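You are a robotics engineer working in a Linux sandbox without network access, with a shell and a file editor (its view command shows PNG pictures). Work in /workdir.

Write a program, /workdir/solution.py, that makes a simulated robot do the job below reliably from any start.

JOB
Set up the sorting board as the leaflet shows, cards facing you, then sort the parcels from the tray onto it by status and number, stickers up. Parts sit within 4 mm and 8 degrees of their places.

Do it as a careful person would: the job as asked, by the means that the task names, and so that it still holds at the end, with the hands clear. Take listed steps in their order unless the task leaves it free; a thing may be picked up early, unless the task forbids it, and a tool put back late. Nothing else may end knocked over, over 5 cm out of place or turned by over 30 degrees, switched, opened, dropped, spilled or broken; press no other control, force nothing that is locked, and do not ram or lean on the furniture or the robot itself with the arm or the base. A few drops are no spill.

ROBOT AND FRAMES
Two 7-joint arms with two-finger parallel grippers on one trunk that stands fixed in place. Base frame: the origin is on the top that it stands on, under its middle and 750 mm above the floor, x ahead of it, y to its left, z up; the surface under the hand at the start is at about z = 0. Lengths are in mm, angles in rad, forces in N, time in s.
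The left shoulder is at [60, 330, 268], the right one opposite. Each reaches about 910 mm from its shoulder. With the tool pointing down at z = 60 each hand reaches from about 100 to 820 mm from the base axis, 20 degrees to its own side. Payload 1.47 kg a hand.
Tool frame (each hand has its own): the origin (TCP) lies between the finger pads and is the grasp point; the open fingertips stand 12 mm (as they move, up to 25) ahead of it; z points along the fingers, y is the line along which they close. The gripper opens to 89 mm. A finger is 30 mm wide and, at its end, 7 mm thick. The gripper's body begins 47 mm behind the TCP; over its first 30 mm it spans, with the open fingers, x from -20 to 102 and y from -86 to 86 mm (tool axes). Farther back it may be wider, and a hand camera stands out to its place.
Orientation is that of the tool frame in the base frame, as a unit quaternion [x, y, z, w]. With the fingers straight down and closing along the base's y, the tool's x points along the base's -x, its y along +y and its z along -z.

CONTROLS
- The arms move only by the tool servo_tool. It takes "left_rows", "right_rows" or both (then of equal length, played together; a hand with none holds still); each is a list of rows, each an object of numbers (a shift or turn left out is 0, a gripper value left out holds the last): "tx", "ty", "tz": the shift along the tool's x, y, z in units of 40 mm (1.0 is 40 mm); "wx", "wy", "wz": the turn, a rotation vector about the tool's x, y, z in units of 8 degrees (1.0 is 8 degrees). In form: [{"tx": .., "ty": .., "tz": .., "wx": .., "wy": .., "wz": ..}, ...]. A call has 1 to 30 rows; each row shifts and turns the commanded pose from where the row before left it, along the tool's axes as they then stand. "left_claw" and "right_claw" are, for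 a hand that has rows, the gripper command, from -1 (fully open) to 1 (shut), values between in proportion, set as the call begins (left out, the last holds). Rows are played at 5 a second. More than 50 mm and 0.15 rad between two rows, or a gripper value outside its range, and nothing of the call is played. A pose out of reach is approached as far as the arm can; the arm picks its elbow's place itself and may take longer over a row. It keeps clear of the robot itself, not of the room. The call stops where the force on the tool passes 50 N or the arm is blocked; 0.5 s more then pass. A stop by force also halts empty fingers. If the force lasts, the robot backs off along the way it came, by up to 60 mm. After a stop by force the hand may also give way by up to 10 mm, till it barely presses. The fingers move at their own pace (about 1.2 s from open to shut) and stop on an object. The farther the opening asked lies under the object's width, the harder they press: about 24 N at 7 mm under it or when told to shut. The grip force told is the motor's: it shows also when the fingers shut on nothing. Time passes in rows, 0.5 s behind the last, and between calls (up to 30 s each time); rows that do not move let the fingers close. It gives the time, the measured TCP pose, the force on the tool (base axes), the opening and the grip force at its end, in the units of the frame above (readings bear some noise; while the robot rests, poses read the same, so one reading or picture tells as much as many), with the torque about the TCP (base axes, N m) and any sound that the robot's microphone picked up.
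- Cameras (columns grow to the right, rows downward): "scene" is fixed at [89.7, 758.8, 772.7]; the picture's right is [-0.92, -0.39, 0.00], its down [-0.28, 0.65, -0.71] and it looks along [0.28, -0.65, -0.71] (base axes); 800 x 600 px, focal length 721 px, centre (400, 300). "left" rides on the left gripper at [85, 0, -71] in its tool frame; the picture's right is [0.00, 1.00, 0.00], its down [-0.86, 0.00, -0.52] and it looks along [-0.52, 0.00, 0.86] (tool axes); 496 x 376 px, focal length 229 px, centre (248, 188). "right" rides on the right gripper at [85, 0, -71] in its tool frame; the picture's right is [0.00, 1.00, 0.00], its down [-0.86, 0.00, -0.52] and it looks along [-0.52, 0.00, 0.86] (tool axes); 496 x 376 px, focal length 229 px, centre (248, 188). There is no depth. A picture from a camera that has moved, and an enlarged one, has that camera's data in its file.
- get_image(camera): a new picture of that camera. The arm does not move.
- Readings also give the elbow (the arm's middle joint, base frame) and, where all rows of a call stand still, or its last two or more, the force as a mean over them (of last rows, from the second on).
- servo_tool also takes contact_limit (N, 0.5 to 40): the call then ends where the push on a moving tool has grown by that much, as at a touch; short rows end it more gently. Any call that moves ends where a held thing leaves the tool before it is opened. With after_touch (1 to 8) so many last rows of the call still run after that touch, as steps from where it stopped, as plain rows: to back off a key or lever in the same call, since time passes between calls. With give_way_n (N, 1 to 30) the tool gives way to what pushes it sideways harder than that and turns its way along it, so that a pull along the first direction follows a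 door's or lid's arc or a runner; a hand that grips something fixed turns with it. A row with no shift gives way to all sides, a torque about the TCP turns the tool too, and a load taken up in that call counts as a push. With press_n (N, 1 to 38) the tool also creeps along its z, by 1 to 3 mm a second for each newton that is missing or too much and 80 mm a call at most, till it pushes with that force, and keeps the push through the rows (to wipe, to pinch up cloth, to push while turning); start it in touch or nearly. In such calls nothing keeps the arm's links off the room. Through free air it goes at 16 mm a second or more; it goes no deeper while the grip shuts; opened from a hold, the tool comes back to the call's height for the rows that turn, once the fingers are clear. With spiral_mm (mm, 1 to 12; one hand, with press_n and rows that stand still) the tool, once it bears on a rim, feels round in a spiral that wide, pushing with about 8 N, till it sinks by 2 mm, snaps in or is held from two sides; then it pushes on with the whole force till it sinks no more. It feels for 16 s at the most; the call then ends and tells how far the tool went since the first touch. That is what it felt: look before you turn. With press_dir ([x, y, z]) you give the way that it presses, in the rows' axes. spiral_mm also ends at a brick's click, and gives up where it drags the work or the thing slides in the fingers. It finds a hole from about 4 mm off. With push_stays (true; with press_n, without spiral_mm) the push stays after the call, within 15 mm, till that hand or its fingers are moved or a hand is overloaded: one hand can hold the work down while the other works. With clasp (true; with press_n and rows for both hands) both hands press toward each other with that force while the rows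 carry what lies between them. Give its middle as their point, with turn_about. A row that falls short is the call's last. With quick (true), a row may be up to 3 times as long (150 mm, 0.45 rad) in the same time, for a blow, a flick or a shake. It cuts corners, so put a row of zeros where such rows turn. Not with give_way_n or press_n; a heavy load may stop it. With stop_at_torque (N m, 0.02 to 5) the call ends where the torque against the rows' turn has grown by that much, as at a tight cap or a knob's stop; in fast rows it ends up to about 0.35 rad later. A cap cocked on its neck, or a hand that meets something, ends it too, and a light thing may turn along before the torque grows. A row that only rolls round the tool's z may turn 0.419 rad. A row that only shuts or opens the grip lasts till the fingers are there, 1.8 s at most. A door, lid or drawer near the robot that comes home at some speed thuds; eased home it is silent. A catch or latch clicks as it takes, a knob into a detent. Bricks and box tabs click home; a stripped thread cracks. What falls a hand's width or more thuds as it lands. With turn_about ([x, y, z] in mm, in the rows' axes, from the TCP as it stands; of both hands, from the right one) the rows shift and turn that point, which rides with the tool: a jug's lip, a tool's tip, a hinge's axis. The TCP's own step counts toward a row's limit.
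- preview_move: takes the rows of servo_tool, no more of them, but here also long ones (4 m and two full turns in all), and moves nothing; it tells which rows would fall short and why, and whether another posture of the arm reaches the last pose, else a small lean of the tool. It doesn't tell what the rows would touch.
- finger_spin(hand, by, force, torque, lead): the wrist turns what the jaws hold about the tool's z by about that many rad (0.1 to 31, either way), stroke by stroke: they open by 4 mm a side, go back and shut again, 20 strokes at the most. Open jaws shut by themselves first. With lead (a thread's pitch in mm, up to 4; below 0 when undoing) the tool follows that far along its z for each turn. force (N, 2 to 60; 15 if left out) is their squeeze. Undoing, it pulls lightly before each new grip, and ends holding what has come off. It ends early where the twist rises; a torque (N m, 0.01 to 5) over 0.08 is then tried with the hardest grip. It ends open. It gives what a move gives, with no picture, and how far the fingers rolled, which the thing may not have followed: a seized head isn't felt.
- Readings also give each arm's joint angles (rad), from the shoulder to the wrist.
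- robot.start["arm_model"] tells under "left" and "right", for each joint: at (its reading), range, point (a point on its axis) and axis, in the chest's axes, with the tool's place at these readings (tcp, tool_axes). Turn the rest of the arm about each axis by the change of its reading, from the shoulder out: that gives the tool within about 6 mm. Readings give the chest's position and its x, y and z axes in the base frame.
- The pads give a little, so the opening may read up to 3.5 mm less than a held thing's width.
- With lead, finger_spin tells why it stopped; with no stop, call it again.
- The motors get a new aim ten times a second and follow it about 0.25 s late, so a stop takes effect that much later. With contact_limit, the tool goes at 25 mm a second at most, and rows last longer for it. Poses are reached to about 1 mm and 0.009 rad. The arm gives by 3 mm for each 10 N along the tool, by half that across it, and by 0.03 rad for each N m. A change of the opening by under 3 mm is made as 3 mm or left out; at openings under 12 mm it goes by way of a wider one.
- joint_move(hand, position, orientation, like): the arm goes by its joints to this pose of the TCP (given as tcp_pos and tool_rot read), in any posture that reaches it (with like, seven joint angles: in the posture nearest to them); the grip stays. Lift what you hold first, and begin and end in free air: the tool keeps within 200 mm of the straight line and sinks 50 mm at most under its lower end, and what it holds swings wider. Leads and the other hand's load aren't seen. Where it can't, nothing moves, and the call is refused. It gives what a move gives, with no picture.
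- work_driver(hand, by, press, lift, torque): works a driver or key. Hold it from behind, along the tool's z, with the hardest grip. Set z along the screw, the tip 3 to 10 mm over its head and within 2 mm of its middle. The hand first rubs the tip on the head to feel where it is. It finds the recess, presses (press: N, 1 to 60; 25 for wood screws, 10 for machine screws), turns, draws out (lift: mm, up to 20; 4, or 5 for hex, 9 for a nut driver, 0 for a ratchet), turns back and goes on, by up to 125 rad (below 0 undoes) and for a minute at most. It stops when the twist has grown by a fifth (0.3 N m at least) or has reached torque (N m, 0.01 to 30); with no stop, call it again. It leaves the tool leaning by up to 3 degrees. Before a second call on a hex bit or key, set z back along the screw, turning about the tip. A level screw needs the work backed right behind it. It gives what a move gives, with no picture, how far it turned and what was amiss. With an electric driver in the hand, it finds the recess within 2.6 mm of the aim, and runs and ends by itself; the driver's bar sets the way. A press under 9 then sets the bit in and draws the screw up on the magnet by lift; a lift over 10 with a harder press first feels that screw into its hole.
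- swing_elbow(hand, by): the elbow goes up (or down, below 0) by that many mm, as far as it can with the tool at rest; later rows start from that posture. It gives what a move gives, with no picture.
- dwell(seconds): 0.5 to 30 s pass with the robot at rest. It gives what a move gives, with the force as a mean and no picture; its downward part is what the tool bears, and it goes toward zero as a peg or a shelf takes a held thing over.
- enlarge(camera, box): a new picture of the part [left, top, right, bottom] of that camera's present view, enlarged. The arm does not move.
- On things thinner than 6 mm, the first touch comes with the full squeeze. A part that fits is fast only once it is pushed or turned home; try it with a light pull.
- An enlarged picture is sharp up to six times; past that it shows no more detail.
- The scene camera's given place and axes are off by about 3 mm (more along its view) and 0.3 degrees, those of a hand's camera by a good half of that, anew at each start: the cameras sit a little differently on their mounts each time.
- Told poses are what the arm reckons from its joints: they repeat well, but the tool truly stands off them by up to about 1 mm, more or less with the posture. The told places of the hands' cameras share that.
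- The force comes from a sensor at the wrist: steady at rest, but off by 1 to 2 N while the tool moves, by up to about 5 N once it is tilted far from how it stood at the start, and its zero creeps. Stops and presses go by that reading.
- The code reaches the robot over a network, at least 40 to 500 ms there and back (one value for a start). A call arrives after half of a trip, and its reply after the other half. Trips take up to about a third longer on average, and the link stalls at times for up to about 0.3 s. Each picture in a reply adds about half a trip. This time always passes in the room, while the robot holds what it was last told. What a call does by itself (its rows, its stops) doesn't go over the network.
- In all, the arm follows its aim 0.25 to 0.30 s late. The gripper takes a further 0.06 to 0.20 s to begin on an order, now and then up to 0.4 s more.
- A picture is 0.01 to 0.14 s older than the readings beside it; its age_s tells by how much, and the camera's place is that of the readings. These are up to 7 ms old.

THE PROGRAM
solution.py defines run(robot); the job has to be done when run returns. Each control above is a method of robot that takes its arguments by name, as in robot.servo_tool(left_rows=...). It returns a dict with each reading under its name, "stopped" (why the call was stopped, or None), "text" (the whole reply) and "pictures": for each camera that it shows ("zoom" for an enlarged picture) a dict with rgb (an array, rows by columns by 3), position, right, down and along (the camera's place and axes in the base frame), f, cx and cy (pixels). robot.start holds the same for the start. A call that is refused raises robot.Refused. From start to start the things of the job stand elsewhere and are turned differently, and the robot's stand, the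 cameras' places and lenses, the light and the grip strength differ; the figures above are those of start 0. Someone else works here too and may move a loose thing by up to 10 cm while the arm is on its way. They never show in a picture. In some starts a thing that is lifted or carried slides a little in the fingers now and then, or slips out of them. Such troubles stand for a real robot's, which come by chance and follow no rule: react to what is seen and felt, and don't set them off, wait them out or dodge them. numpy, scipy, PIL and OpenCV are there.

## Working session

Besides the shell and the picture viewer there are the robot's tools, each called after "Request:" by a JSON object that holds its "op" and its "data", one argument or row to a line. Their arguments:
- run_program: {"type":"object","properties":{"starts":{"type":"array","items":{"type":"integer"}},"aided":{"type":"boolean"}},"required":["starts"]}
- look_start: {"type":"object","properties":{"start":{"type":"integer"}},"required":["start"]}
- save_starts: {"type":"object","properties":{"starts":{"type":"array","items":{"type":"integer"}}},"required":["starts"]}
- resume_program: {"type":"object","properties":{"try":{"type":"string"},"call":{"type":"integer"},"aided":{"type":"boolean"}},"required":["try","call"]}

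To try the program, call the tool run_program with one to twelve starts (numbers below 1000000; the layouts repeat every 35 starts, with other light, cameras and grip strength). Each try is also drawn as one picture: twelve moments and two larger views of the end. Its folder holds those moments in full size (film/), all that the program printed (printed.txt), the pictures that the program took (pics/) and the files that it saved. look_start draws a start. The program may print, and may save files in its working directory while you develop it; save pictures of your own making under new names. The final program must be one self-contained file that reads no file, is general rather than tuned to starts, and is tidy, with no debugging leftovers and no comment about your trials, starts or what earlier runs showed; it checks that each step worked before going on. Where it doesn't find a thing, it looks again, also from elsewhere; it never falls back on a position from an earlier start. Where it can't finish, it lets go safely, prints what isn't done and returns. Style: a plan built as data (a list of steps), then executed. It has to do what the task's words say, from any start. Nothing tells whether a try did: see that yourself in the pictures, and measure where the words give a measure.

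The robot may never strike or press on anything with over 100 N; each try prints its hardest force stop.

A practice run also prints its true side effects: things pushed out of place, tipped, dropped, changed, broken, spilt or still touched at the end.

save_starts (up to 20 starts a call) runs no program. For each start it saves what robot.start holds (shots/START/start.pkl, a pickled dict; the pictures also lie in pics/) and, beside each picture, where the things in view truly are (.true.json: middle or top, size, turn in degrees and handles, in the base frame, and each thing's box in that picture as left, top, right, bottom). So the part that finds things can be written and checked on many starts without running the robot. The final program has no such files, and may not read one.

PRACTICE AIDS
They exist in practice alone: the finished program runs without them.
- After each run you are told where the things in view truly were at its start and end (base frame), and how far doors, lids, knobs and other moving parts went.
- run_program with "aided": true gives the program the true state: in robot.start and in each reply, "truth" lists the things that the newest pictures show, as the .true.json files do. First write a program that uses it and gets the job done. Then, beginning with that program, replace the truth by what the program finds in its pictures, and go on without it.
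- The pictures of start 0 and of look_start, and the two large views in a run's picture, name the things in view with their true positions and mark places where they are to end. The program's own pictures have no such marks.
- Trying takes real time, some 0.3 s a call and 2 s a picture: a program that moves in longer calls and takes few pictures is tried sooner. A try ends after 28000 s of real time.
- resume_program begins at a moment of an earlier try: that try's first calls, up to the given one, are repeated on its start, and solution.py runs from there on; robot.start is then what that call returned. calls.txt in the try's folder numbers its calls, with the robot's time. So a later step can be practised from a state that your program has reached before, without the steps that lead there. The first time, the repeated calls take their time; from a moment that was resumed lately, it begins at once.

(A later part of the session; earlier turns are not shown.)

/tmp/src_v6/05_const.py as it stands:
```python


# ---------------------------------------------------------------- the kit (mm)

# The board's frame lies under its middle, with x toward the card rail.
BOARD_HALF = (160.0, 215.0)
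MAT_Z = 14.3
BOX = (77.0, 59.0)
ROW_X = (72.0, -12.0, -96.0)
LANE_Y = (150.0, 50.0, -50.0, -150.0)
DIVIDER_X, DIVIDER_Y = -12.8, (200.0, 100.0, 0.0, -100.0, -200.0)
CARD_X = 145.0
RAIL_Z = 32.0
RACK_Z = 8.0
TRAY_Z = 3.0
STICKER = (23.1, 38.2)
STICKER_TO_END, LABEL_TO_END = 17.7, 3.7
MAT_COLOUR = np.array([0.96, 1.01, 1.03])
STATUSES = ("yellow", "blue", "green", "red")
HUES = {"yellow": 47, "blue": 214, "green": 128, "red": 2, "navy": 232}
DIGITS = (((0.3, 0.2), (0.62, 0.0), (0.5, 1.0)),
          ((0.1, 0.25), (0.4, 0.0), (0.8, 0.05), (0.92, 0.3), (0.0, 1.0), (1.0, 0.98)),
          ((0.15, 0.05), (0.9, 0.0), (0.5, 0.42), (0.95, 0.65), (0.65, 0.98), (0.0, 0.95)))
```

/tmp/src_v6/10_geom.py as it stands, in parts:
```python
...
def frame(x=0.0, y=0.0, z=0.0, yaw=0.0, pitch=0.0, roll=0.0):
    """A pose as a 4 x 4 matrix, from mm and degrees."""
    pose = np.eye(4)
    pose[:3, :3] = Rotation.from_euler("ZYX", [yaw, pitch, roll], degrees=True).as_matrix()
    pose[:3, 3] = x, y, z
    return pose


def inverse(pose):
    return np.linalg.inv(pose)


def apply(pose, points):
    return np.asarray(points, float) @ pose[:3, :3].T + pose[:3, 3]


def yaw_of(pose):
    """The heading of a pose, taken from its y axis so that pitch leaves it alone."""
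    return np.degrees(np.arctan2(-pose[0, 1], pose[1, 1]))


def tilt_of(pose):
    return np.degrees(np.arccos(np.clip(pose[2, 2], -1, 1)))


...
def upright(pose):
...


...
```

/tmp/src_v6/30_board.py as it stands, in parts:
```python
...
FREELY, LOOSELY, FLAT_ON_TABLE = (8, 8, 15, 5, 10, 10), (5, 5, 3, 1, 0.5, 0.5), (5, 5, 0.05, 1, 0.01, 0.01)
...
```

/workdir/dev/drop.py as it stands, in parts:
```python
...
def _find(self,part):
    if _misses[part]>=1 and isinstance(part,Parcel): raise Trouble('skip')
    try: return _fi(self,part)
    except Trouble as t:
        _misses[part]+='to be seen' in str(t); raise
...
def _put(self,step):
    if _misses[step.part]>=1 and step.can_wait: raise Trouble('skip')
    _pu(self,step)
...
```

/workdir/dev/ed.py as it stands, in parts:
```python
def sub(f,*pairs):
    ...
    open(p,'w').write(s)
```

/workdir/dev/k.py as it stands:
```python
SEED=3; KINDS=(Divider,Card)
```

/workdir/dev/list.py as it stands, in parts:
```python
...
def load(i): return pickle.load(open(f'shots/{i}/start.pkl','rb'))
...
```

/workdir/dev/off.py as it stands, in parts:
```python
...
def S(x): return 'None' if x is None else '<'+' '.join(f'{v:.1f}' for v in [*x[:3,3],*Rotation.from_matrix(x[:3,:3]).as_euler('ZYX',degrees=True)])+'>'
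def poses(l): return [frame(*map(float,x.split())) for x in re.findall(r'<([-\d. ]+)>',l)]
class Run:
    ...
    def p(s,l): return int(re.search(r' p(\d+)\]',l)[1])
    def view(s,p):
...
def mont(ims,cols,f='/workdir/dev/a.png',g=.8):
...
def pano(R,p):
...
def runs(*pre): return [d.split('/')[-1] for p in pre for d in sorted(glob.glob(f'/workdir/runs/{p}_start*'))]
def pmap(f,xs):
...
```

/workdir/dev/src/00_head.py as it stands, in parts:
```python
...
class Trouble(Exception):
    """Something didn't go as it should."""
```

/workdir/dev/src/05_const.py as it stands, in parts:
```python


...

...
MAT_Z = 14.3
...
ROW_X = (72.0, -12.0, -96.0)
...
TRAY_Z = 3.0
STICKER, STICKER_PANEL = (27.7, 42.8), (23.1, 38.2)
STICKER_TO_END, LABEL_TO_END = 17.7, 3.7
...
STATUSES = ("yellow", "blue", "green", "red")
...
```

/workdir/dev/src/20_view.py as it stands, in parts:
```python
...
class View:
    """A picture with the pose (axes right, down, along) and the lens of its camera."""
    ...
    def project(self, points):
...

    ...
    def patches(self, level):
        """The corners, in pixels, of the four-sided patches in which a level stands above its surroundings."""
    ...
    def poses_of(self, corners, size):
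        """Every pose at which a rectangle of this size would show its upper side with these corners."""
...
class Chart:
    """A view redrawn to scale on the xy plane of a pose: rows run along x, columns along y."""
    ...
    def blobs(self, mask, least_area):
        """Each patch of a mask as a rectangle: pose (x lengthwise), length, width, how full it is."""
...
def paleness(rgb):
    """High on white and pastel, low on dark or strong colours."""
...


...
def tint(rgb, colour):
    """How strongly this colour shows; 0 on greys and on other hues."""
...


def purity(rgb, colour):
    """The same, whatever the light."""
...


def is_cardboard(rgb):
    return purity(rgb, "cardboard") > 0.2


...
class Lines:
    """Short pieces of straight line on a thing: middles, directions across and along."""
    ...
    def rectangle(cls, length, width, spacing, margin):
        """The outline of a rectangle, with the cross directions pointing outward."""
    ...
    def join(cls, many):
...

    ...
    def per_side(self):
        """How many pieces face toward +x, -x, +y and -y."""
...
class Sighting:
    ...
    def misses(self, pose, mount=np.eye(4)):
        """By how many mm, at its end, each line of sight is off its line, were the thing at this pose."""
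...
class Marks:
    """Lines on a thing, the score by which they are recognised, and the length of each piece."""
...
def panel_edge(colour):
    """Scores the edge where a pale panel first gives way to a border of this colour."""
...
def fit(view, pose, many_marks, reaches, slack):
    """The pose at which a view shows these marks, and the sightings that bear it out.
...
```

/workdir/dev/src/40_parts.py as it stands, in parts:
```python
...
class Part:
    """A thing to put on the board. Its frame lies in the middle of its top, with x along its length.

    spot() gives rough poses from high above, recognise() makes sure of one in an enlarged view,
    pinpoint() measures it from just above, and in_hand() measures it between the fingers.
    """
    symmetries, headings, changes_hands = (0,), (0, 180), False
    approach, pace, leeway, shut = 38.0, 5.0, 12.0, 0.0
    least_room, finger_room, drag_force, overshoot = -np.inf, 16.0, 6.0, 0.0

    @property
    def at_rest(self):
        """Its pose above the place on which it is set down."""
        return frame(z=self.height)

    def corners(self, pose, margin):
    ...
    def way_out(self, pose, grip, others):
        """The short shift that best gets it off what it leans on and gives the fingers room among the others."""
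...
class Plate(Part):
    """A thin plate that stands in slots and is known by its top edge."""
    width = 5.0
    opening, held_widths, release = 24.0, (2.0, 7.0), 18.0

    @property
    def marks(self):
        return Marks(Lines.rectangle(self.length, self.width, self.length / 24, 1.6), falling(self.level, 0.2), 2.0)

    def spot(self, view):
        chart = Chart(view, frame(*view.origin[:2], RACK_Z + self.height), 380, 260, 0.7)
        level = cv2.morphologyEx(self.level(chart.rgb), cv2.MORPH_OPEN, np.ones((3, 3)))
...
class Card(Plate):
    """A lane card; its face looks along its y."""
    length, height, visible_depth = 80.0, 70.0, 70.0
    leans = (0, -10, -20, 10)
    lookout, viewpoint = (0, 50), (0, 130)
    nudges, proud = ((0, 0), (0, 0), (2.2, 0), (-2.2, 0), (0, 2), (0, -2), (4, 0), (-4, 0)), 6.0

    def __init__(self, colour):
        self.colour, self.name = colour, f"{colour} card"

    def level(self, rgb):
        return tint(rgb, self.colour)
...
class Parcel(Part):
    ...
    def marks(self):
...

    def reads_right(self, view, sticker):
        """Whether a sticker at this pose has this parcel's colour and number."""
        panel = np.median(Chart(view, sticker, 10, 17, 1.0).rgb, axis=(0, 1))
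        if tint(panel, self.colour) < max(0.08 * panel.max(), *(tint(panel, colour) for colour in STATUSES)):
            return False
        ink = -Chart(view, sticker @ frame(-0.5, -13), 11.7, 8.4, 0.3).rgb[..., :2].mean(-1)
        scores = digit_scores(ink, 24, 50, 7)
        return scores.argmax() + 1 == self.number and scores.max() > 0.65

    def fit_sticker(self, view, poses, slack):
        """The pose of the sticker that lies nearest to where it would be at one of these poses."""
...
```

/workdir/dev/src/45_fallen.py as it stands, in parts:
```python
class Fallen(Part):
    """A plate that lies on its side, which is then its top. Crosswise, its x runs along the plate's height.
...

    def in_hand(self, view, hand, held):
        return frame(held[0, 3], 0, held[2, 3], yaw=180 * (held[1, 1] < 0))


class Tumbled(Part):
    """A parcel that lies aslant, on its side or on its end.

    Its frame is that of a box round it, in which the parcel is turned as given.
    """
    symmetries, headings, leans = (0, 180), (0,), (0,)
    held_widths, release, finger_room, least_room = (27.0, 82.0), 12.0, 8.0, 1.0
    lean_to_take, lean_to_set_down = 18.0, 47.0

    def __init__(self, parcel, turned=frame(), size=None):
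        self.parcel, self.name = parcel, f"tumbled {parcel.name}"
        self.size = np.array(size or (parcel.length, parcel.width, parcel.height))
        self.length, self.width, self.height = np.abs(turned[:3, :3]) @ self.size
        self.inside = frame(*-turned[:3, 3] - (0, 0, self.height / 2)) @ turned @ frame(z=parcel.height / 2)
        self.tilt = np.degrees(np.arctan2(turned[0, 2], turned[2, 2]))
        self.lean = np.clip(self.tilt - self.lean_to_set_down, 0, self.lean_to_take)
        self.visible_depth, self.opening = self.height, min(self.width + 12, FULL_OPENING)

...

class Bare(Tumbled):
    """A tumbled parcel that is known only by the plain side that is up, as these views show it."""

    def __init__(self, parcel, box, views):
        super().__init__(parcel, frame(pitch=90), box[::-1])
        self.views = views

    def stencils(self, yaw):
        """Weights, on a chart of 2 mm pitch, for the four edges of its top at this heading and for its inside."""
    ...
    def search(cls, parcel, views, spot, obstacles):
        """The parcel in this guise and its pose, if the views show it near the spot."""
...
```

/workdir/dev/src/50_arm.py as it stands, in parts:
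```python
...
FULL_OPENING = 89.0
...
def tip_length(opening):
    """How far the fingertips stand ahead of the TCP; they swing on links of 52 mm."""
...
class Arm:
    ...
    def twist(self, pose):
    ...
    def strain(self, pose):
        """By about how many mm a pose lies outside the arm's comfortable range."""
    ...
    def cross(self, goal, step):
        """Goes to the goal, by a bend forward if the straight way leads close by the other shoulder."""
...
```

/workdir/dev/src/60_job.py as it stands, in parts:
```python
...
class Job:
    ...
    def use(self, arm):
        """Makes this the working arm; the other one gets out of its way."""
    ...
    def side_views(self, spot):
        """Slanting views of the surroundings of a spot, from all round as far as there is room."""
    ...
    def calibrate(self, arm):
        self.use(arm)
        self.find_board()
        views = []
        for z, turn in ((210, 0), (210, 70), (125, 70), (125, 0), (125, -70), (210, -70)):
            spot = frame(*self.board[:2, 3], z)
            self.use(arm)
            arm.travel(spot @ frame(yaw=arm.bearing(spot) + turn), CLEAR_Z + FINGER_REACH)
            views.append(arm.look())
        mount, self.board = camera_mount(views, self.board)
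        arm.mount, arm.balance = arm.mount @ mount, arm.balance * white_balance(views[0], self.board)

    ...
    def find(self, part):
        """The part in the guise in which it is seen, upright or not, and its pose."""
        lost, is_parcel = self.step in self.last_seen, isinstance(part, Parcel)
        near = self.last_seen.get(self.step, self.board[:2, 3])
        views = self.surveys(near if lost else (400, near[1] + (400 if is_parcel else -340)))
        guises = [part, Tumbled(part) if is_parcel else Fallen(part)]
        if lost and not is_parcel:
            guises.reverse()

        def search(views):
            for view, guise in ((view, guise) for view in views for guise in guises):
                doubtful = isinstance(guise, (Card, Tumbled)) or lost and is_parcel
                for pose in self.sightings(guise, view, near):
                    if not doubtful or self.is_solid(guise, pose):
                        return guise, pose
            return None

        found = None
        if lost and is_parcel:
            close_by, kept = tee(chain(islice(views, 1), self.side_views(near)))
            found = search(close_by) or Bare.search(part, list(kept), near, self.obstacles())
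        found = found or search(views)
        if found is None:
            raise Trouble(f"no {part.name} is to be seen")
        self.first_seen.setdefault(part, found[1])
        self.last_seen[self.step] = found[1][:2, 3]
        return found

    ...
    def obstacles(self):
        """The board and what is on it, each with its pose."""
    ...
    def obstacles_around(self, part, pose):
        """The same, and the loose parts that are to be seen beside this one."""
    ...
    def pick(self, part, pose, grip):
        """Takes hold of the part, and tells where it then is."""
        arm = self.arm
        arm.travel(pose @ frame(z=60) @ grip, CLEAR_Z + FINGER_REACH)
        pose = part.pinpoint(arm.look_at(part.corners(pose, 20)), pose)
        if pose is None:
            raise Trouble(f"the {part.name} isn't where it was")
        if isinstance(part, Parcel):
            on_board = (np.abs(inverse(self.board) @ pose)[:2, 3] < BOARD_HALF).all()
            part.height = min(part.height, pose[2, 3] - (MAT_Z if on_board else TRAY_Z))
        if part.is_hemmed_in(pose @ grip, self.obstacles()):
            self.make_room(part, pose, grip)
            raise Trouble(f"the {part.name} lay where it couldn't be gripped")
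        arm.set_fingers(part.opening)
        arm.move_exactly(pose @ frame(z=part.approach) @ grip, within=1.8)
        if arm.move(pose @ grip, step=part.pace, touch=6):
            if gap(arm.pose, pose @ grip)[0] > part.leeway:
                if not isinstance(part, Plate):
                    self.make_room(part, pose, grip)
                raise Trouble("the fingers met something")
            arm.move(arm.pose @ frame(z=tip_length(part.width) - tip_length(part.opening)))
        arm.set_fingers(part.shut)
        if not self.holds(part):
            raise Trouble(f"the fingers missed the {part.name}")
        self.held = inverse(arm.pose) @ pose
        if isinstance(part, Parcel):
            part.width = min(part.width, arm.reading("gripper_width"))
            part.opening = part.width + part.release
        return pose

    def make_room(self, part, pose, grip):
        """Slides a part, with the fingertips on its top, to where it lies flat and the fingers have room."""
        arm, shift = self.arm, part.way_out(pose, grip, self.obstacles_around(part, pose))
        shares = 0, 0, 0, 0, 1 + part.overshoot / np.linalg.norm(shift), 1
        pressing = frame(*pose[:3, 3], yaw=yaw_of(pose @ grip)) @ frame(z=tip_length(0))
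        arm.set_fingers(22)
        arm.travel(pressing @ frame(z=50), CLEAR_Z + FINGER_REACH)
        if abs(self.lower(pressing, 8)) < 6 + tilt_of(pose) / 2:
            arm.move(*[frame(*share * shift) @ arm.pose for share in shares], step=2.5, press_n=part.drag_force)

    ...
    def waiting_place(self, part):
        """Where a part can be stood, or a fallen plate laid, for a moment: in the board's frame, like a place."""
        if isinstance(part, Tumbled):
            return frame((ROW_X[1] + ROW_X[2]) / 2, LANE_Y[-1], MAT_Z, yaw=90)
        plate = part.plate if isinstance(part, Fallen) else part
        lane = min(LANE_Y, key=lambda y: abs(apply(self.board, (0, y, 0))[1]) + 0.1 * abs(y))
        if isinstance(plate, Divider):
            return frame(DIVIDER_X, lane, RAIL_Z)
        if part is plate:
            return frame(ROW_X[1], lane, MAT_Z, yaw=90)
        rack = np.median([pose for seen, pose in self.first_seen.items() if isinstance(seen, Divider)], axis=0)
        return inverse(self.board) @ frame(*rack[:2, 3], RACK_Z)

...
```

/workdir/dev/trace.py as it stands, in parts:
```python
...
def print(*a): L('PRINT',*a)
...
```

```bash
cd /workdir/dev; cat > c1.py <<'E'
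from off import *
out=[]
for d in runs('046'):
    R=Run(d); last=None
    for i,l in enumerate(R.lines):
        if 'TRUTH lane' in l: last=[float(x) for x in l.split('card')[1].split()[:5]]
        if 'VIEWS' in l:
            near,board=poses(l); o=dict(tag=d[9:]+l.split('VIEWS')[1].split()[0][0],colour=l.split('VIEWS')[1].split()[0],spot=near[:2,3],board=board,views=[],truth=last); out.append(o)
        elif '] VIEW ' in l:
            bal=np.array([float(x) for x in l.split('VIEW')[1].split()]); p=R.p(l)
            v=R.view(p) if o['views'] else pano(R,p-1)
            o['views'].append(((v.rgb*bal).astype(np.float32),v.pose,v.f,v.centre))
pickle.dump(out,open('/tmp/cock.pkl','wb'))
ims=[]
for o in out:
    print(o['tag'],o['spot'],o['truth'],len(o['views']))
    if o['truth'][2]<40: continue
    for v in o['views']:
        v=View(*v); c=v.project(np.array(o['truth'][:3])); s=int(v.f*130/np.linalg.norm(v.origin-o['truth'][:3]))
        im=cv2.resize(cv2.getRectSubPix(v.rgb,(s,s),tuple(map(float,c))),(128,128),interpolation=cv2.INTER_AREA)*1.3; cv2.putText(im,o['tag'],(2,12),0,.4,(255,255,0),1); ims.append(im)
mont(ims,14)
E
python3 c1.py
```

```text
11y [ 318.7 -124.3] [338.0, -216.0, 7.0, -2.0, 83.0] 7
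11b [341.9 -71.4] [338.0, -97.0, 36.0, -142.0, 90.0] 7
11g [424.2 -82.8] [438.0, -83.0, 17.0, -70.0, 90.0] 7
11r [441.4  18.2] [437.0, -26.0, 66.0, -23.0, 37.0] 7
15y [462.5  57.1] [467.0, 5.0, 94.0, -90.0, 0.0] 7
15b [463.9 -63.5] [467.0, -140.0, 66.0, -91.0, 38.0] 7
15g [ 492.6 -309.3] [542.0, -359.0, 15.0, -89.0, 112.0] 7
15r [ 464.5 -243.2] [465.0, -231.0, 54.0, 179.0, 90.0] 7
19y [419.1  53.5] [431.0, 65.0, 54.0, -3.0, 90.0] 7
19b [ 419.4 -104.4] [422.0, -142.0, 49.0, -91.0, 0.0] 7
19g [ 438.3 -240.5] [455.0, -266.0, 59.0, -92.0, 17.0] 7
19r [ 427.2 -362.4] [438.0, -417.0, 57.0, -88.0, 0.0] 7
3y [409.8 152.5] [425.0, 41.0, 54.0, -179.0, 90.0] 7
3b [ 463.5 -132.3] [528.0, -186.0, 3.0, -89.0, 90.0] 7
3g [414.3 -47.5] [425.0, 42.0, 54.0, -179.0, 90.0] 7
3r [ 444.7 -215.9] [466.0, -263.0, 43.0, -89.0, 0.0] 7
30y [467.3 -56.3] [476.0, -153.0, 54.0, 1.0, 90.0] 7
30b [ 463.3 -237.2] [476.0, -153.0, 54.0, -179.0, 90.0] 7
30g [ 467.9 -178.4] [479.0, -243.0, 66.0, -88.0, 35.0] 7
30r [ 467.4 -351.4] [465.0, -398.0, 56.0, -87.0, 9.0] 7
```

View /workdir/dev/a.png

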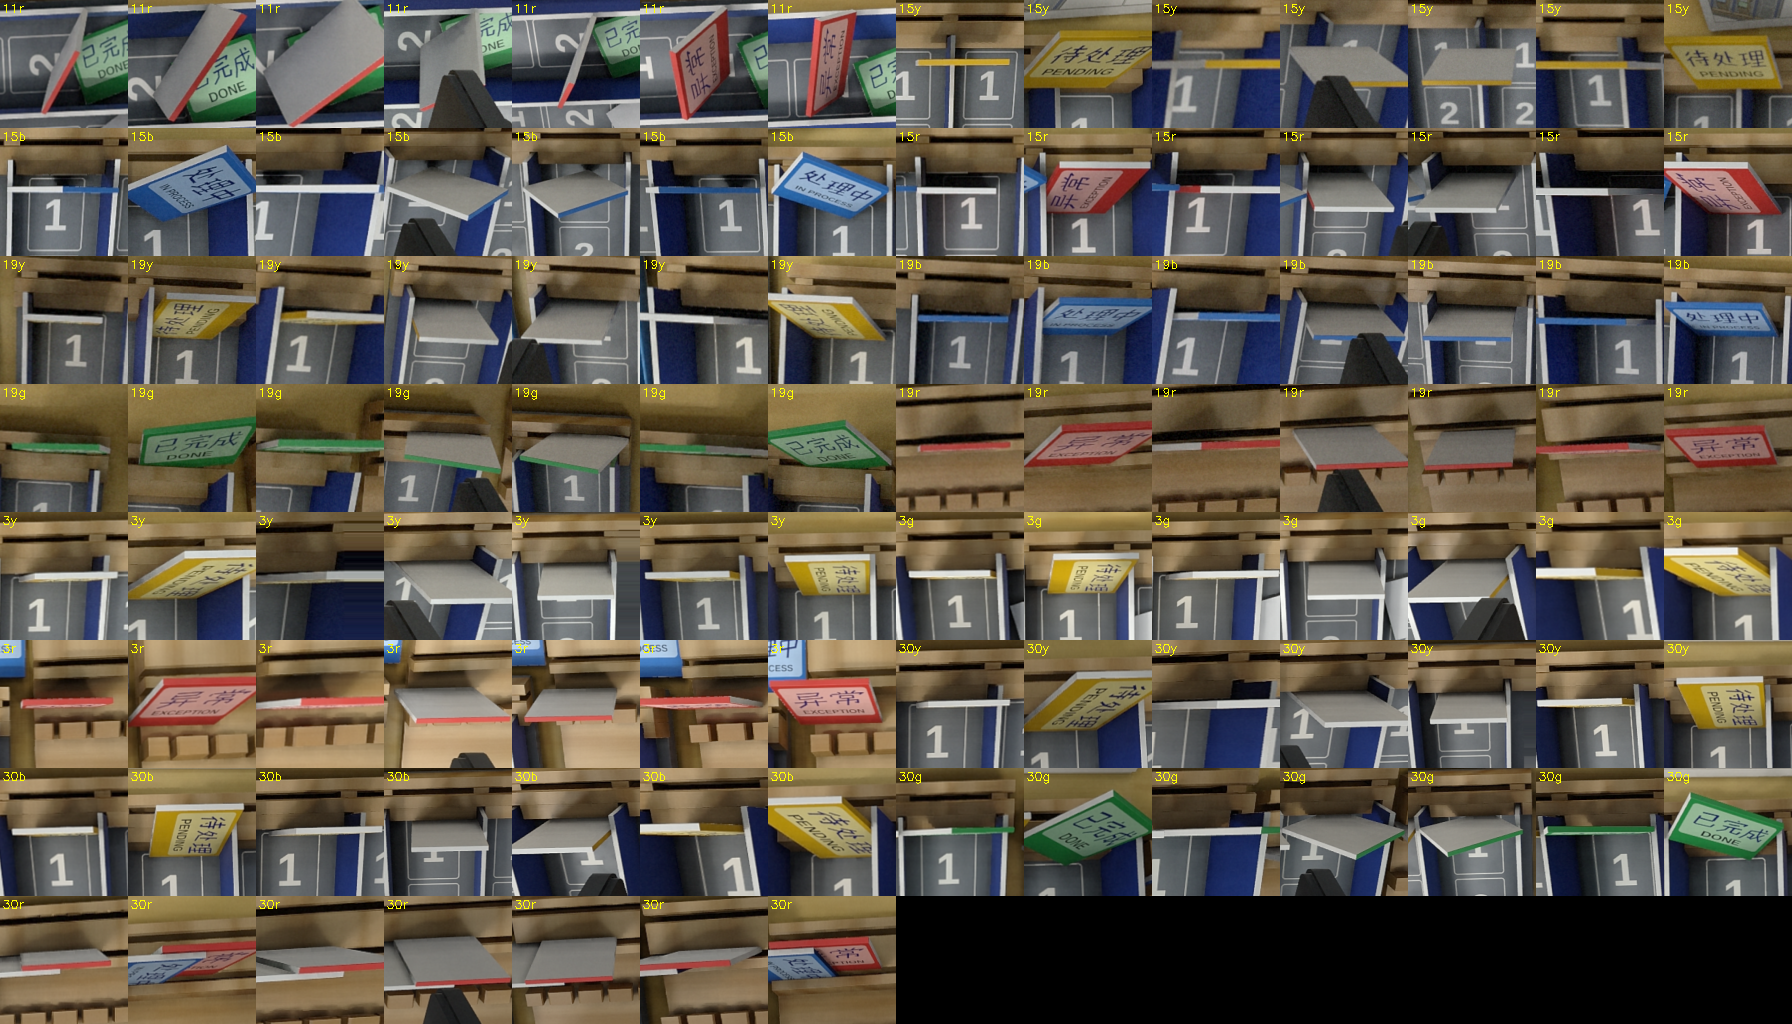

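```bash
cd /workdir/dev; cat > c2.py <<'E'
from off import *
ims=[]
for d in runs('041')[:3]:
    R=Run(d)
    for i,l in enumerate(R.lines):
        m=re.search(r'inspect (\w+) card True',l)
        if m and len(ims)<12 and R.p(l)<140:
            pose=poses(R.lines[i-1].split('->')[1])[0]; v=R.view(R.p(l))
            face=pose@frame(0,2.5,-35,roll=-90)
            ch=Chart(v,face,45,40,0.4); ims.append(ch.rgb.transpose(1,0,2)*1.3)
            print(m[1],[(S(inverse(face)@p),round(a,1),round(b,1)) for t in [np.mean(np.percentile(paleness(ch.rgb[15:-15,15:140]),(8,80)))] for p,a,b,f in ch.blobs(paleness(ch.rgb)>t,1500)])
mont(ims,6)
E
python3 c2.py
```

```text
yellow [('<-0.2 -7.2 -0.0 -0.0 0.0 0.0>', np.float32(72.4), np.float32(48.4))]
blue [('<-0.4 -8.2 0.0 -0.0 0.0 0.0>', np.float32(72.0), np.float32(48.0))]
green [('<-0.4 -8.4 -0.0 180.0 0.0 0.0>', np.float32(72.0), np.float32(48.4))]
red [('<-0.2 -7.8 0.0 180.0 0.0 0.0>', np.float32(72.4), np.float32(48.0))]
yellow [('<-0.4 -7.8 -0.0 0.0 0.0 0.0>', np.float32(72.0), np.float32(48.0))]
blue [('<-0.4 -7.0 -0.0 0.0 0.0 0.0>', np.float32(72.0), np.float32(48.0))]
green [('<-0.6 -7.0 0.0 -0.0 0.0 0.0>', np.float32(72.4), np.float32(48.0))]
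red [('<-0.6 -7.4 0.0 -0.0 0.0 0.0>', np.float32(72.4), np.float32(48.0))]
yellow [('<-0.0 -8.6 0.0 180.0 0.0 0.0>', np.float32(72.0), np.float32(48.0))]
blue [('<-0.0 -8.0 -0.0 180.0 0.0 0.0>', np.float32(72.0), np.float32(48.4))]
green [('<0.0 -7.6 -0.0 -0.0 0.0 -0.0>', np.float32(72.0), np.float32(48.4))]
```

View /workdir/dev/a.png

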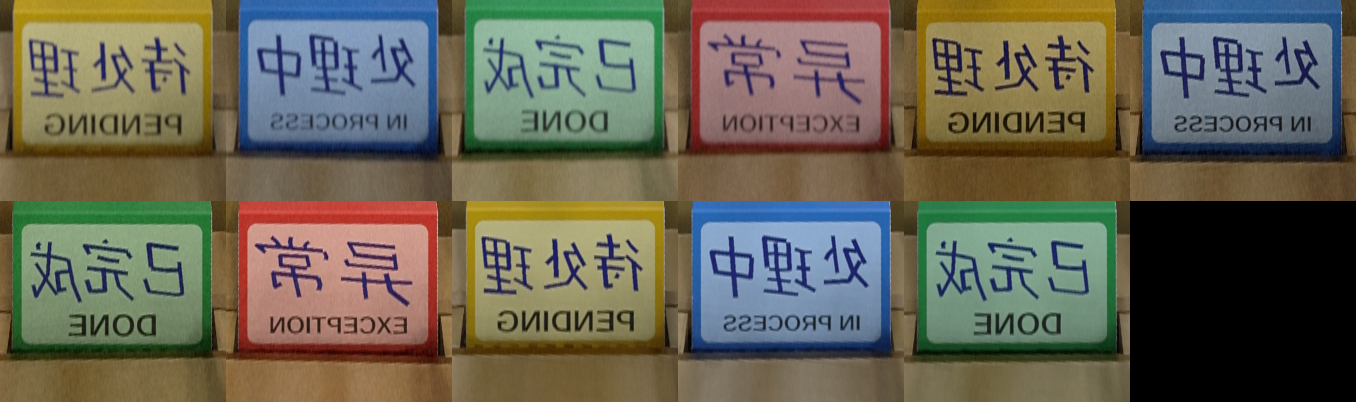

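```bash
cd /workdir/dev; cp -r src /tmp/src_v7; python3 - <<'E'
from ed import sub
import re
sub('05_const.py','STICKER, STICKER_PANEL = (27.7, 42.8), (23.1, 38.2)','STICKER, STICKER_PANEL, CARD_PANEL = (27.7, 42.8), (23.1, 38.2), (72.0, 48.0)')
sub('20_view.py','''def is_cardboard(rgb):''','''def has_status(chart, colour):
    """Whether a chart is mostly of this colour, rather than grey or of another status."""
    rgb = np.median(chart.rgb, axis=(0, 1))
    return tint(rgb, colour) >= max(0.08 * rgb.max(), *(tint(rgb, status) for status in STATUSES))


def is_cardboard(rgb):''')
sub('40_parts.py',
'''        panel = np.median(Chart(view, sticker, 10, 17, 1.0).rgb, axis=(0, 1))
        if tint(panel, self.colour) < max(0.08 * panel.max(), *(tint(panel, colour) for colour in STATUSES)):
''','''        if not has_status(Chart(view, sticker, 10, 17, 1.0), self.colour):
''',
'''    symmetries, headings, changes_hands = (0,), (0, 180), False
''','''    symmetries, headings, changes_hands, slides = (0,), (0, 180), False, True
''',
'''    width = 5.0
''','''    width, slides = 5.0, False
''',
'''    """A lane card; its face looks along its y."""
''','''    """A lane card; its face looks along its y and is printed like a large sticker."""
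    sticker = frame(0, Plate.width / 2, -28, roll=-90)
''',
'''        self.colour, self.name = colour, f"{colour} card"
''','''        self.colour, self.name = colour, f"{colour} card"
        self.panel = Marks(Lines.rectangle(*CARD_PANEL, 5, 6), panel_edge(colour), 4)
''',
'''    def in_hand(self, view, hand, held):
        top = self.marks.lines
''','''    def reads_right(self, view, sticker):
        """Whether a face at this pose has this card's colour, with the large characters in its upper half."""
        characters, blank = (paleness(Chart(view, sticker @ frame(0, y), 30, 1, 0.5).rgb).mean() for y in (-9, 9))
        return characters < 0.95 * blank and has_status(Chart(view, sticker, 33, 21, 1.5), self.colour)

    def in_hand(self, view, hand, held):
        top = self.marks.lines
''')
p='/workdir/dev/src/45_fallen.py'; s=open(p).read()
a=s.index('class Tumbled(Part):'); b=s.index('class Bare(Tumbled):')
s=s[:a]+'''class Askew(Part):
    """A part that doesn't stand upright, known by its sticker.

    Its frame is that of a box round it, in which the part is turned as given.
    """
    symmetries, headings, leans = (0, 180), (0,), (0,)
    lean_to_take, lean_to_set_down = 18.0, 47.0

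    def __init__(self, part, turned=frame(), size=None):
        self.part, self.name = part, f"tumbled {part.name}"
        self.size = np.array(size or (part.length, part.width, part.height))
        self.length, self.width, self.height = np.abs(turned[:3, :3]) @ self.size
        self.inside = frame(*-turned[:3, 3] - (0, 0, self.height / 2)) @ turned @ frame(z=part.height / 2)
        self.tilt = np.degrees(np.arctan2(turned[0, 2], turned[2, 2]))
        self.lean = np.clip(self.tilt - self.lean_to_set_down, 0, self.lean_to_take)
        self.visible_depth, self.opening = self.height, min(self.width + self.release, FULL_OPENING)

    @property
    def at_rest(self):
        """It is set down so nearly upright that it settles that way."""
        turn = frame(pitch=-min(self.tilt, self.lean + self.lean_to_set_down))
        axes = (turn @ self.inside)[:3, :3]
        length, _, height = np.abs(axes) @ self.size
        return frame(min(45 - length / 2, 14 * axes[0, 2]), 0, height / 2) @ turn @ frame(z=self.height / 2)

    def grip(self, pose, lean):
        to_surface = 0.5 / (np.abs(self.inside[2, :3]) / self.size).max()
        return frame(z=to_surface - self.height / 2 - self.grip_depth, pitch=self.lean)

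    def holds(self, pose, obstacles):
        """The ways to take it, with the box's x toward where the part's top faces."""
        for across in pose[:3, self.closing_axes].T:
            x, y, z = across * np.copysign(1, np.cross(pose[:3, 2], across)[2])
            slope = np.degrees(np.arcsin(z))
            box = frame(yaw=np.degrees(np.arctan2(-x, y)), roll=np.clip(slope, -15, 15))
            way = type(self)(self.part, inverse(box) @ pose)
            yield way, pose @ inverse(way.inside), (slope / 8) ** 2

    def spot(self, view):
        return [poses[0] @ inverse(self.part.sticker) for poses in self.stickers(view) if poses]

    def recognise(self, view, pose):
        """Of the poses at which the sticker reads right, takes the one that its panel fits best."""
        part, fits = self.part, []
        for guess in chain(*self.stickers(view)):
            if part.reads_right(view, guess):
                sticker, (sighting,) = fit(view, guess, [part.panel], (3, 1.5, 1.0), FREELY)
                if (sighting.lines.per_side() >= 0.5 * part.panel.lines.per_side()).all():
                    fits.append((np.exp(-(sighting.misses(sticker) / 0.2) ** 2).sum(), sticker))
        return max(fits, key=lambda fitted: fitted[0])[1] @ inverse(part.sticker) if fits else None

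    def pinpoint(self, view, pose):
        """The sticker doesn't show from above, so the fingers have to feel their way."""
        return pose

    def in_hand(self, view, hand, held):
        return held


class Cocked(Askew):
    """A card that stands on a side or on a corner."""
    closing_axes, grip_depth, slides = [1], 0.0, False
    held_widths, release = Plate.held_widths, 21.0

    def stickers(self, view):
        """For each pale patch of the card's colour, the poses at which its face would look like that."""
        for corners in view.patches(paleness(view.rgb) * (purity(view.rgb, self.part.colour) > 0.1)):
            yield [pose for pose in view.poses_of(corners, CARD_PANEL)
                   if 0 < pose[2, 3] < 150 and 55 < tilt_of(pose) < 125 and self.part.reads_right(view, pose)]


class Tumbled(Askew):
    """A parcel that lies aslant; it can be taken by its ends or by its sides."""
    closing_axes, grip_depth = [0, 1], 10.0
    held_widths, release, finger_room, least_room = (27.0, 82.0), 12.0, 8.0, 1.0

    def stickers(self, view):
        """For each patch of the parcel's colour, the poses at which a sticker would look like that."""
        for corners in view.patches(tint(view.rgb, self.part.colour)):
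            yield [pose for pose in view.poses_of(corners, STICKER) if -40 < pose[2, 3] < 150 and tilt_of(pose) < 75]

    def pinpoint(self, view, pose):
        sticker = self.part.fit_sticker(view, [pose @ self.inside], (5, 5, 5, 2, 0.3, 0.3))
        return pose if sticker is None else sticker @ inverse(self.inside @ self.part.sticker)


'''+s[b:].replace('self.parcel','self.part')
open(p,'w').write(s)
sub('60_job.py',
'''        guises = [part, Tumbled(part) if is_parcel else Fallen(part)]
        if lost and not is_parcel:
            guises.reverse()
''','''        guises = [part, Tumbled(part) if is_parcel else Fallen(part)]
        if lost and not is_parcel:
            guises.reverse()
        if isinstance(part, Card):
            guises.append(Cocked(part))
''',
'isinstance(guise, (Card, Tumbled))','isinstance(guise, (Card, Askew))',
'''        if lost and is_parcel:
            close_by, kept = tee(chain(islice(views, 1), self.side_views(near)))
            found = search(close_by) or Bare.search(part, list(kept), near, self.obstacles())
''','''        if lost and not isinstance(part, Divider):
            close_by, kept = tee(chain(islice(views, 1), self.side_views(near)))
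            found = search(close_by)
            if found is None and is_parcel:
                found = Bare.search(part, list(kept), near, self.obstacles())
''',
'if not isinstance(part, Plate):\n                    self.make_room','if part.slides:\n                    self.make_room',
'''        arm, shift = self.arm, part.way_out(pose, grip, self.obstacles_around(part, pose))
        shares = 0, 0, 0, 0, 1 + part.overshoot / np.linalg.norm(shift), 1
        pressing = frame(*pose[:3, 3], yaw=yaw_of(pose @ grip)) @ frame(z=tip_length(0))
''','''        def effort(arm, hand):
            return arm.strain(hand) + 0.02 * abs(arm.twist(hand)) + 5 * (arm is not self.arm)

        hands = [upright(pose) @ frame(z=tip_length(0), yaw=yaw) for yaw in (0, 180)]
        arm, pressing = min(product(self.arms, hands), key=lambda way: effort(*way))
        self.use(arm)
        shift = part.way_out(pose, grip, self.obstacles_around(part, pose))
        shares = 0, 0, 0, 0, 1 + part.overshoot / np.linalg.norm(shift), 1
''',
'''        if part is plate:
            return frame(ROW_X[1], lane, MAT_Z, yaw=90)
''','''        if part is plate:
            return frame(ROW_X[1], lane, MAT_Z, yaw=0 if isinstance(part, Cocked) else 90)
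''',
'''        self.use(arm)
        try:
            if effort > 30:
                self.make_room(part, pose, grip)
                raise Trouble(f"the {part.name} lay where it couldn't be gripped")
''','''        try:
            if effort > 30 and part.slides:
                self.make_room(part, pose, grip)
                raise Trouble(f"the {part.name} lay where it couldn't be gripped")
            self.use(arm)
''')
E
cat > c3.py <<'E'
from off import *
def one(o):
    C=Cocked(Card(o['colour'])); s=f"{o['tag']} {o['truth']}\n"
    for k,v in enumerate(o['views']):
        v=View(*v); t=time.process_time(); sp=C.spot(v); t=time.process_time()-t
        r=C.recognise(v,None) if sp else None
        if r is not None:
            w,at,a=next(C.holds(r,[]))
            s+=f"   v{k} {t:.1f}s n{len(sp)} mid {apply(r,(0,0,-35)).round()} tilt {w.tilt:.0f} {S(at)}\n"
        elif sp: s+=f"   v{k} n{len(sp)} none {apply(sp[0],(0,0,-35)).round()}\n"
    return s
print(''.join(pmap(one,pickle.load(open('/tmp/cock.pkl','rb')))))
E
OMP_NUM_THREADS=1 python3 c3.py
```

```text
11y [338.0, -216.0, 7.0, -2.0, 83.0]
   v0 n1 none [ 449. -146.   27.]
   v1 n1 none [ 235. -188.  154.]
   v2 n1 none [ 211. -265.   42.]
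   v3 n1 none [ 373. -121.  104.]
   v4 n4 none [ 457. -169.  113.]
   v5 n5 none [ 337. -186.   95.]
   v6 n6 none [ 330. -178.  103.]
11b [338.0, -97.0, 36.0, -142.0, 90.0]
   v0 n2 none [311. -17.  13.]
   v1 n4 none [316. -17.   9.]
   v2 n3 none [396.  45. 124.]
   v3 n2 none [419. -12.  19.]
   v4 n5 none [320.  32.  60.]
   v5 n5 none [319. -68.  94.]
   v6 n3 none [ 289. -146.  110.]
11g [438.0, -83.0, 17.0, -70.0, 90.0]
   v1 n1 none [405. -47. 124.]
   v2 n2 none [437. -12. 146.]
   v3 n1 none [506. -49. 147.]
   v4 n6 none [ 504. -120.  144.]
   v5 n4 none [ 435. -167.  144.]
   v6 n1 none [ 398. -135.  142.]
11r [437.0, -26.0, 66.0, -23.0, 37.0]
   v0 n1 none [417. -25.  52.]
   v1 n2 none [407.  -5. 120.]
   v5 0.1s n2 mid [437. -27.  66.] tilt 37 <436.2 -28.4 118.3 158.3 0.0 -1.5>
   v6 0.1s n2 mid [437. -27.  68.] tilt 37 <436.5 -28.2 120.2 158.1 0.0 -1.7>
15y [467.0, 5.0, 94.0, -90.0, 0.0]
   v0 n5 none [636. -13.  55.]
   v1 0.0s n1 mid [468.   7.  93.] tilt 0 <468.3 6.6 128.5 -89.8 0.0 0.1>
   v2 n1 none [466. -95.  -2.]
   v3 n3 none [464. -22. 120.]
   v4 n3 none [484. 159.  92.]
   v6 0.1s n4 mid [464.   3.  96.] tilt 0 <464.5 3.1 130.7 -89.7 0.0 -0.0>
15b [467.0, -140.0, 66.0, -91.0, 38.0]
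   v0 n1 none [ 76.   2. 144.]
   v1 0.1s n1 mid [ 469. -139.   66.] tilt 38 <468.9 -138.5 118.4 -90.6 0.0 -0.1>
   v3 n1 none [360.  10.  22.]
   v4 n2 none [390.  85.  68.]
   v6 0.1s n3 mid [ 467. -139.   67.] tilt 38 <467.4 -138.7 119.7 -90.5 0.0 -0.1>
15g [542.0, -359.0, 15.0, -89.0, 112.0]
   v1 n2 none [ 501. -311.  101.]
   v2 n2 none [ 523. -278.  128.]
   v3 n2 none [ 561. -306.  137.]
   v5 n2 none [ 523. -406.  118.]
   v6 n2 none [ 509. -377.   85.]
15r [465.0, -231.0, 54.0, 179.0, 90.0]
   v1 0.1s n1 mid [ 466. -229.   54.] tilt 90 <466.1 -228.8 94.2 89.7 0.0 0.1>
19y [431.0, 65.0, 54.0, -3.0, 90.0]
   v0 n1 none [458. 254.  55.]
   v1 0.1s n1 mid [431.  65.  55.] tilt 90 <431.2 65.0 95.7 87.6 0.0 -0.3>
   v4 n3 none [508. 129. 140.]
   v5 n1 none [457. 164.  58.]
   v6 n3 none [403. 109. 153.]
19b [422.0, -142.0, 49.0, -91.0, 0.0]
   v1 0.1s n1 mid [ 423. -141.   51.] tilt 0 <422.6 -141.4 85.9 89.0 -0.0 -0.1>
   v6 0.1s n2 mid [ 420. -142.   51.] tilt 0 <420.3 -142.2 85.6 89.2 0.0 0.1>
19g [455.0, -266.0, 59.0, -92.0, 17.0]
   v0 n1 none [ 448. -258.  150.]
   v1 0.0s n2 mid [ 454. -265.   61.] tilt 17 <454.4 -265.1 105.9 88.1 0.0 0.2>
   v2 n4 none [ 449. -211.  139.]
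   v3 n1 none [ 468. -249.  112.]
   v4 n1 none [ 451. -260.   94.]
19r [438.0, -417.0, 57.0, -88.0, 0.0]
   v1 0.1s n1 mid [ 438. -416.   61.] tilt 0 <437.6 -415.7 95.8 92.3 0.0 -0.1>
   v3 n1 none [ 439. -417.   94.]
   v6 0.1s n1 mid [ 436. -418.   60.] tilt 0 <435.9 -417.5 94.7 -87.7 -0.0 0.0>
3y [425.0, 41.0, 54.0, -179.0, 90.0]
   v0 n1 none [456. 351.  63.]
   v2 n1 none [426. 230. 141.]
   v3 n2 none [253. 284.   7.]
   v4 n2 none [490. 247. 106.]
   v5 n3 none [320. 194. 136.]
   v6 0.1s n5 mid [424.  41.  54.] tilt 90 <423.8 40.6 93.5 -89.1 0.0 -0.1>
3b [528.0, -186.0, 3.0, -89.0, 90.0]
   v0 n1 none [ 224. -125.   -3.]
   v1 n3 none [ 467. -139.   94.]
   v2 n3 none [380.   9.  52.]
   v3 n2 none [ 550. -131.  129.]
   v5 n2 none [ 500. -243.  127.]
   v6 n3 none [ 471. -207.   86.]
3g [425.0, 42.0, 54.0, -179.0, 90.0]
3r [466.0, -263.0, 43.0, -89.0, 0.0]
   v6 0.1s n1 mid [ 465. -263.   58.] tilt 180 <465.1 -263.5 93.5 91.3 0.0 -0.0>
30y [476.0, -153.0, 54.0, 1.0, 90.0]
   v0 n3 none [632.  30.  78.]
   v1 0.0s n2 mid [ 476. -154.   53.] tilt 90 <476.2 -153.8 93.0 -88.7 0.0 -0.2>
   v2 n3 none [479.  81. 108.]
   v3 n2 none [521.  59. 136.]
   v4 n1 none [503.  22.  86.]
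   v5 n1 none [ 492. -235.   67.]
   v6 0.0s n2 mid [ 475. -152.   52.] tilt 90 <475.6 -152.1 92.0 -88.6 0.0 -0.3>
30b [476.0, -153.0, 54.0, -179.0, 90.0]
   v0 n2 none [ 437. -301.    5.]
   v1 n2 none [ 362. -206.   62.]
   v5 n1 none [ 397. -290.  126.]
   v6 n5 none [ 449. -358.   82.]
30g [479.0, -243.0, 66.0, -88.0, 35.0]
   v0 n1 none [ 477. -264.   45.]
   v1 0.0s n2 mid [ 479. -243.   64.] tilt 35 <478.8 -242.6 115.7 -88.7 0.0 -0.2>
   v4 n1 none [ 478. -260.   95.]
   v5 n3 none [ 479. -276.  128.]
   v6 0.0s n2 mid [ 479. -241.   67.] tilt 35 <478.8 -240.8 118.4 -88.4 0.0 0.2>
30r [465.0, -398.0, 56.0, -87.0, 9.0]
   v6 n1 none [ 497. -394.    3.]
```

```bash
cd /workdir/dev; python3 - <<'E'
from ed import sub
sub('40_parts.py','''        characters, blank = (paleness(Chart(view, sticker @ frame(0, y), 30, 1, 0.5).rgb).mean() for y in (-9, 9))
        return characters < 0.95 * blank and''','''        strips = [Chart(view, sticker @ frame(0, y), 30, 1, 0.5).rgb.mean(-1) for y in (-9, 9)]
        characters, blank = np.percentile(strips, 8, axis=(1, 2))
        return characters < 0.95 * blank and''')
sub('45_fallen.py','''    def spot(self, view):
        return [poses[0] @ inverse(self.part.sticker) for poses in self.stickers(view) if poses]

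''','',
'''                if (sighting.lines.per_side() >= 0.5 * part.panel.lines.per_side()).all():
''','''                whole = (sighting.lines.per_side() >= 0.5 * part.panel.lines.per_side()).all()
                if whole and part.reads_right(view, sticker):
''',
'''                   if 0 < pose[2, 3] < 150 and 55 < tilt_of(pose) < 125 and self.part.reads_right(view, pose)]
''','''                   if 0 < pose[2, 3] < 150 and 55 < tilt_of(pose) < 125]

    def spot(self, view):
        pose = self.recognise(view, None)
        return [] if pose is None else [pose]
''',
'''and tilt_of(pose) < 75]
''','''and tilt_of(pose) < 75]

    def spot(self, view):
        return [frame(*poses[0][:3, 3]) for poses in self.stickers(view) if poses]
''')
E
OMP_NUM_THREADS=1 python3 c3.py | cut -c1-70; cd ..; echo 'SEED=3; KINDS=(Card,)' > dev/k.py; sed -i "s/if _misses\[part\]>=1 and isinstance(part,Parcel)/if _misses[part]>=1/; s/if _misses\[step.part\]>=1 and step.can_wait/if _misses[step.part]>=1/" dev/drop.py; dev/mk.sh dev/trace.py dev/drop.py dev/k.py
```

```text
11y [338.0, -216.0, 7.0, -2.0, 83.0]
11b [338.0, -97.0, 36.0, -142.0, 90.0]
11g [438.0, -83.0, 17.0, -70.0, 90.0]
11r [437.0, -26.0, 66.0, -23.0, 37.0]
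   v5 0.2s n1 mid [437. -27.  66.] tilt 37 <436.2 -28.4 118.3 158.3 0.
   v6 0.1s n1 mid [437. -27.  68.] tilt 37 <436.5 -28.2 120.2 158.1 0.
15y [467.0, 5.0, 94.0, -90.0, 0.0]
   v1 0.1s n1 mid [468.   7.  93.] tilt 0 <468.3 6.6 128.5 -89.8 0.0 0
   v6 0.2s n1 mid [464.   3.  96.] tilt 0 <464.5 3.1 130.7 -89.7 0.0 -
15b [467.0, -140.0, 66.0, -91.0, 38.0]
   v1 0.1s n1 mid [ 469. -139.   66.] tilt 38 <468.9 -138.5 118.4 -90.
   v6 0.1s n1 mid [ 467. -139.   67.] tilt 38 <467.4 -138.7 119.7 -90.
15g [542.0, -359.0, 15.0, -89.0, 112.0]
15r [465.0, -231.0, 54.0, 179.0, 90.0]
   v1 0.1s n1 mid [ 466. -229.   54.] tilt 90 <466.1 -228.8 94.2 89.7 
19y [431.0, 65.0, 54.0, -3.0, 90.0]
   v1 0.1s n1 mid [431.  65.  55.] tilt 90 <431.2 65.0 95.7 87.6 0.0 -
19b [422.0, -142.0, 49.0, -91.0, 0.0]
   v1 0.1s n1 mid [ 423. -141.   51.] tilt 0 <422.6 -141.4 85.9 89.0 -
   v6 0.2s n1 mid [ 420. -142.   51.] tilt 0 <420.3 -142.2 85.6 89.2 0
19g [455.0, -266.0, 59.0, -92.0, 17.0]
   v1 0.1s n1 mid [ 454. -265.   61.] tilt 17 <454.4 -265.1 105.9 88.1
   v6 0.1s n1 mid [ 452. -266.   62.] tilt 17 <452.0 -265.8 106.5 88.2
19r [438.0, -417.0, 57.0, -88.0, 0.0]
   v1 0.2s n1 mid [ 438. -416.   61.] tilt 0 <437.6 -415.7 95.8 92.3 0
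   v6 0.1s n1 mid [ 436. -418.   60.] tilt 0 <435.9 -417.5 94.7 -87.7 
3y [425.0, 41.0, 54.0, -179.0, 90.0]
   v6 0.2s n1 mid [424.  41.  54.] tilt 90 <423.8 40.6 93.5 -89.1 0.0 
3b [528.0, -186.0, 3.0, -89.0, 90.0]
3g [425.0, 42.0, 54.0, -179.0, 90.0]
3r [466.0, -263.0, 43.0, -89.0, 0.0]
   v1 0.1s n1 mid [ 465. -262.   45.] tilt 0 <464.8 -261.8 79.8 91.2 0
   v6 0.1s n1 mid [ 465. -263.   44.] tilt 0 <465.1 -263.4 79.5 -88.7 
30y [476.0, -153.0, 54.0, 1.0, 90.0]
   v1 0.1s n1 mid [ 476. -154.   53.] tilt 90 <476.2 -153.8 93.0 -88.7
   v6 0.1s n1 mid [ 475. -152.   52.] tilt 90 <475.6 -152.1 92.0 -88.6
30b [476.0, -153.0, 54.0, -179.0, 90.0]
30g [479.0, -243.0, 66.0, -88.0, 35.0]
   v1 0.1s n1 mid [ 479. -243.   64.] tilt 35 <478.8 -242.6 115.7 -88.
   v6 0.1s n1 mid [ 479. -241.   67.] tilt 35 <478.8 -240.8 118.4 -88.
30r [465.0, -398.0, 56.0, -87.0, 9.0]

1710 solution.py
```

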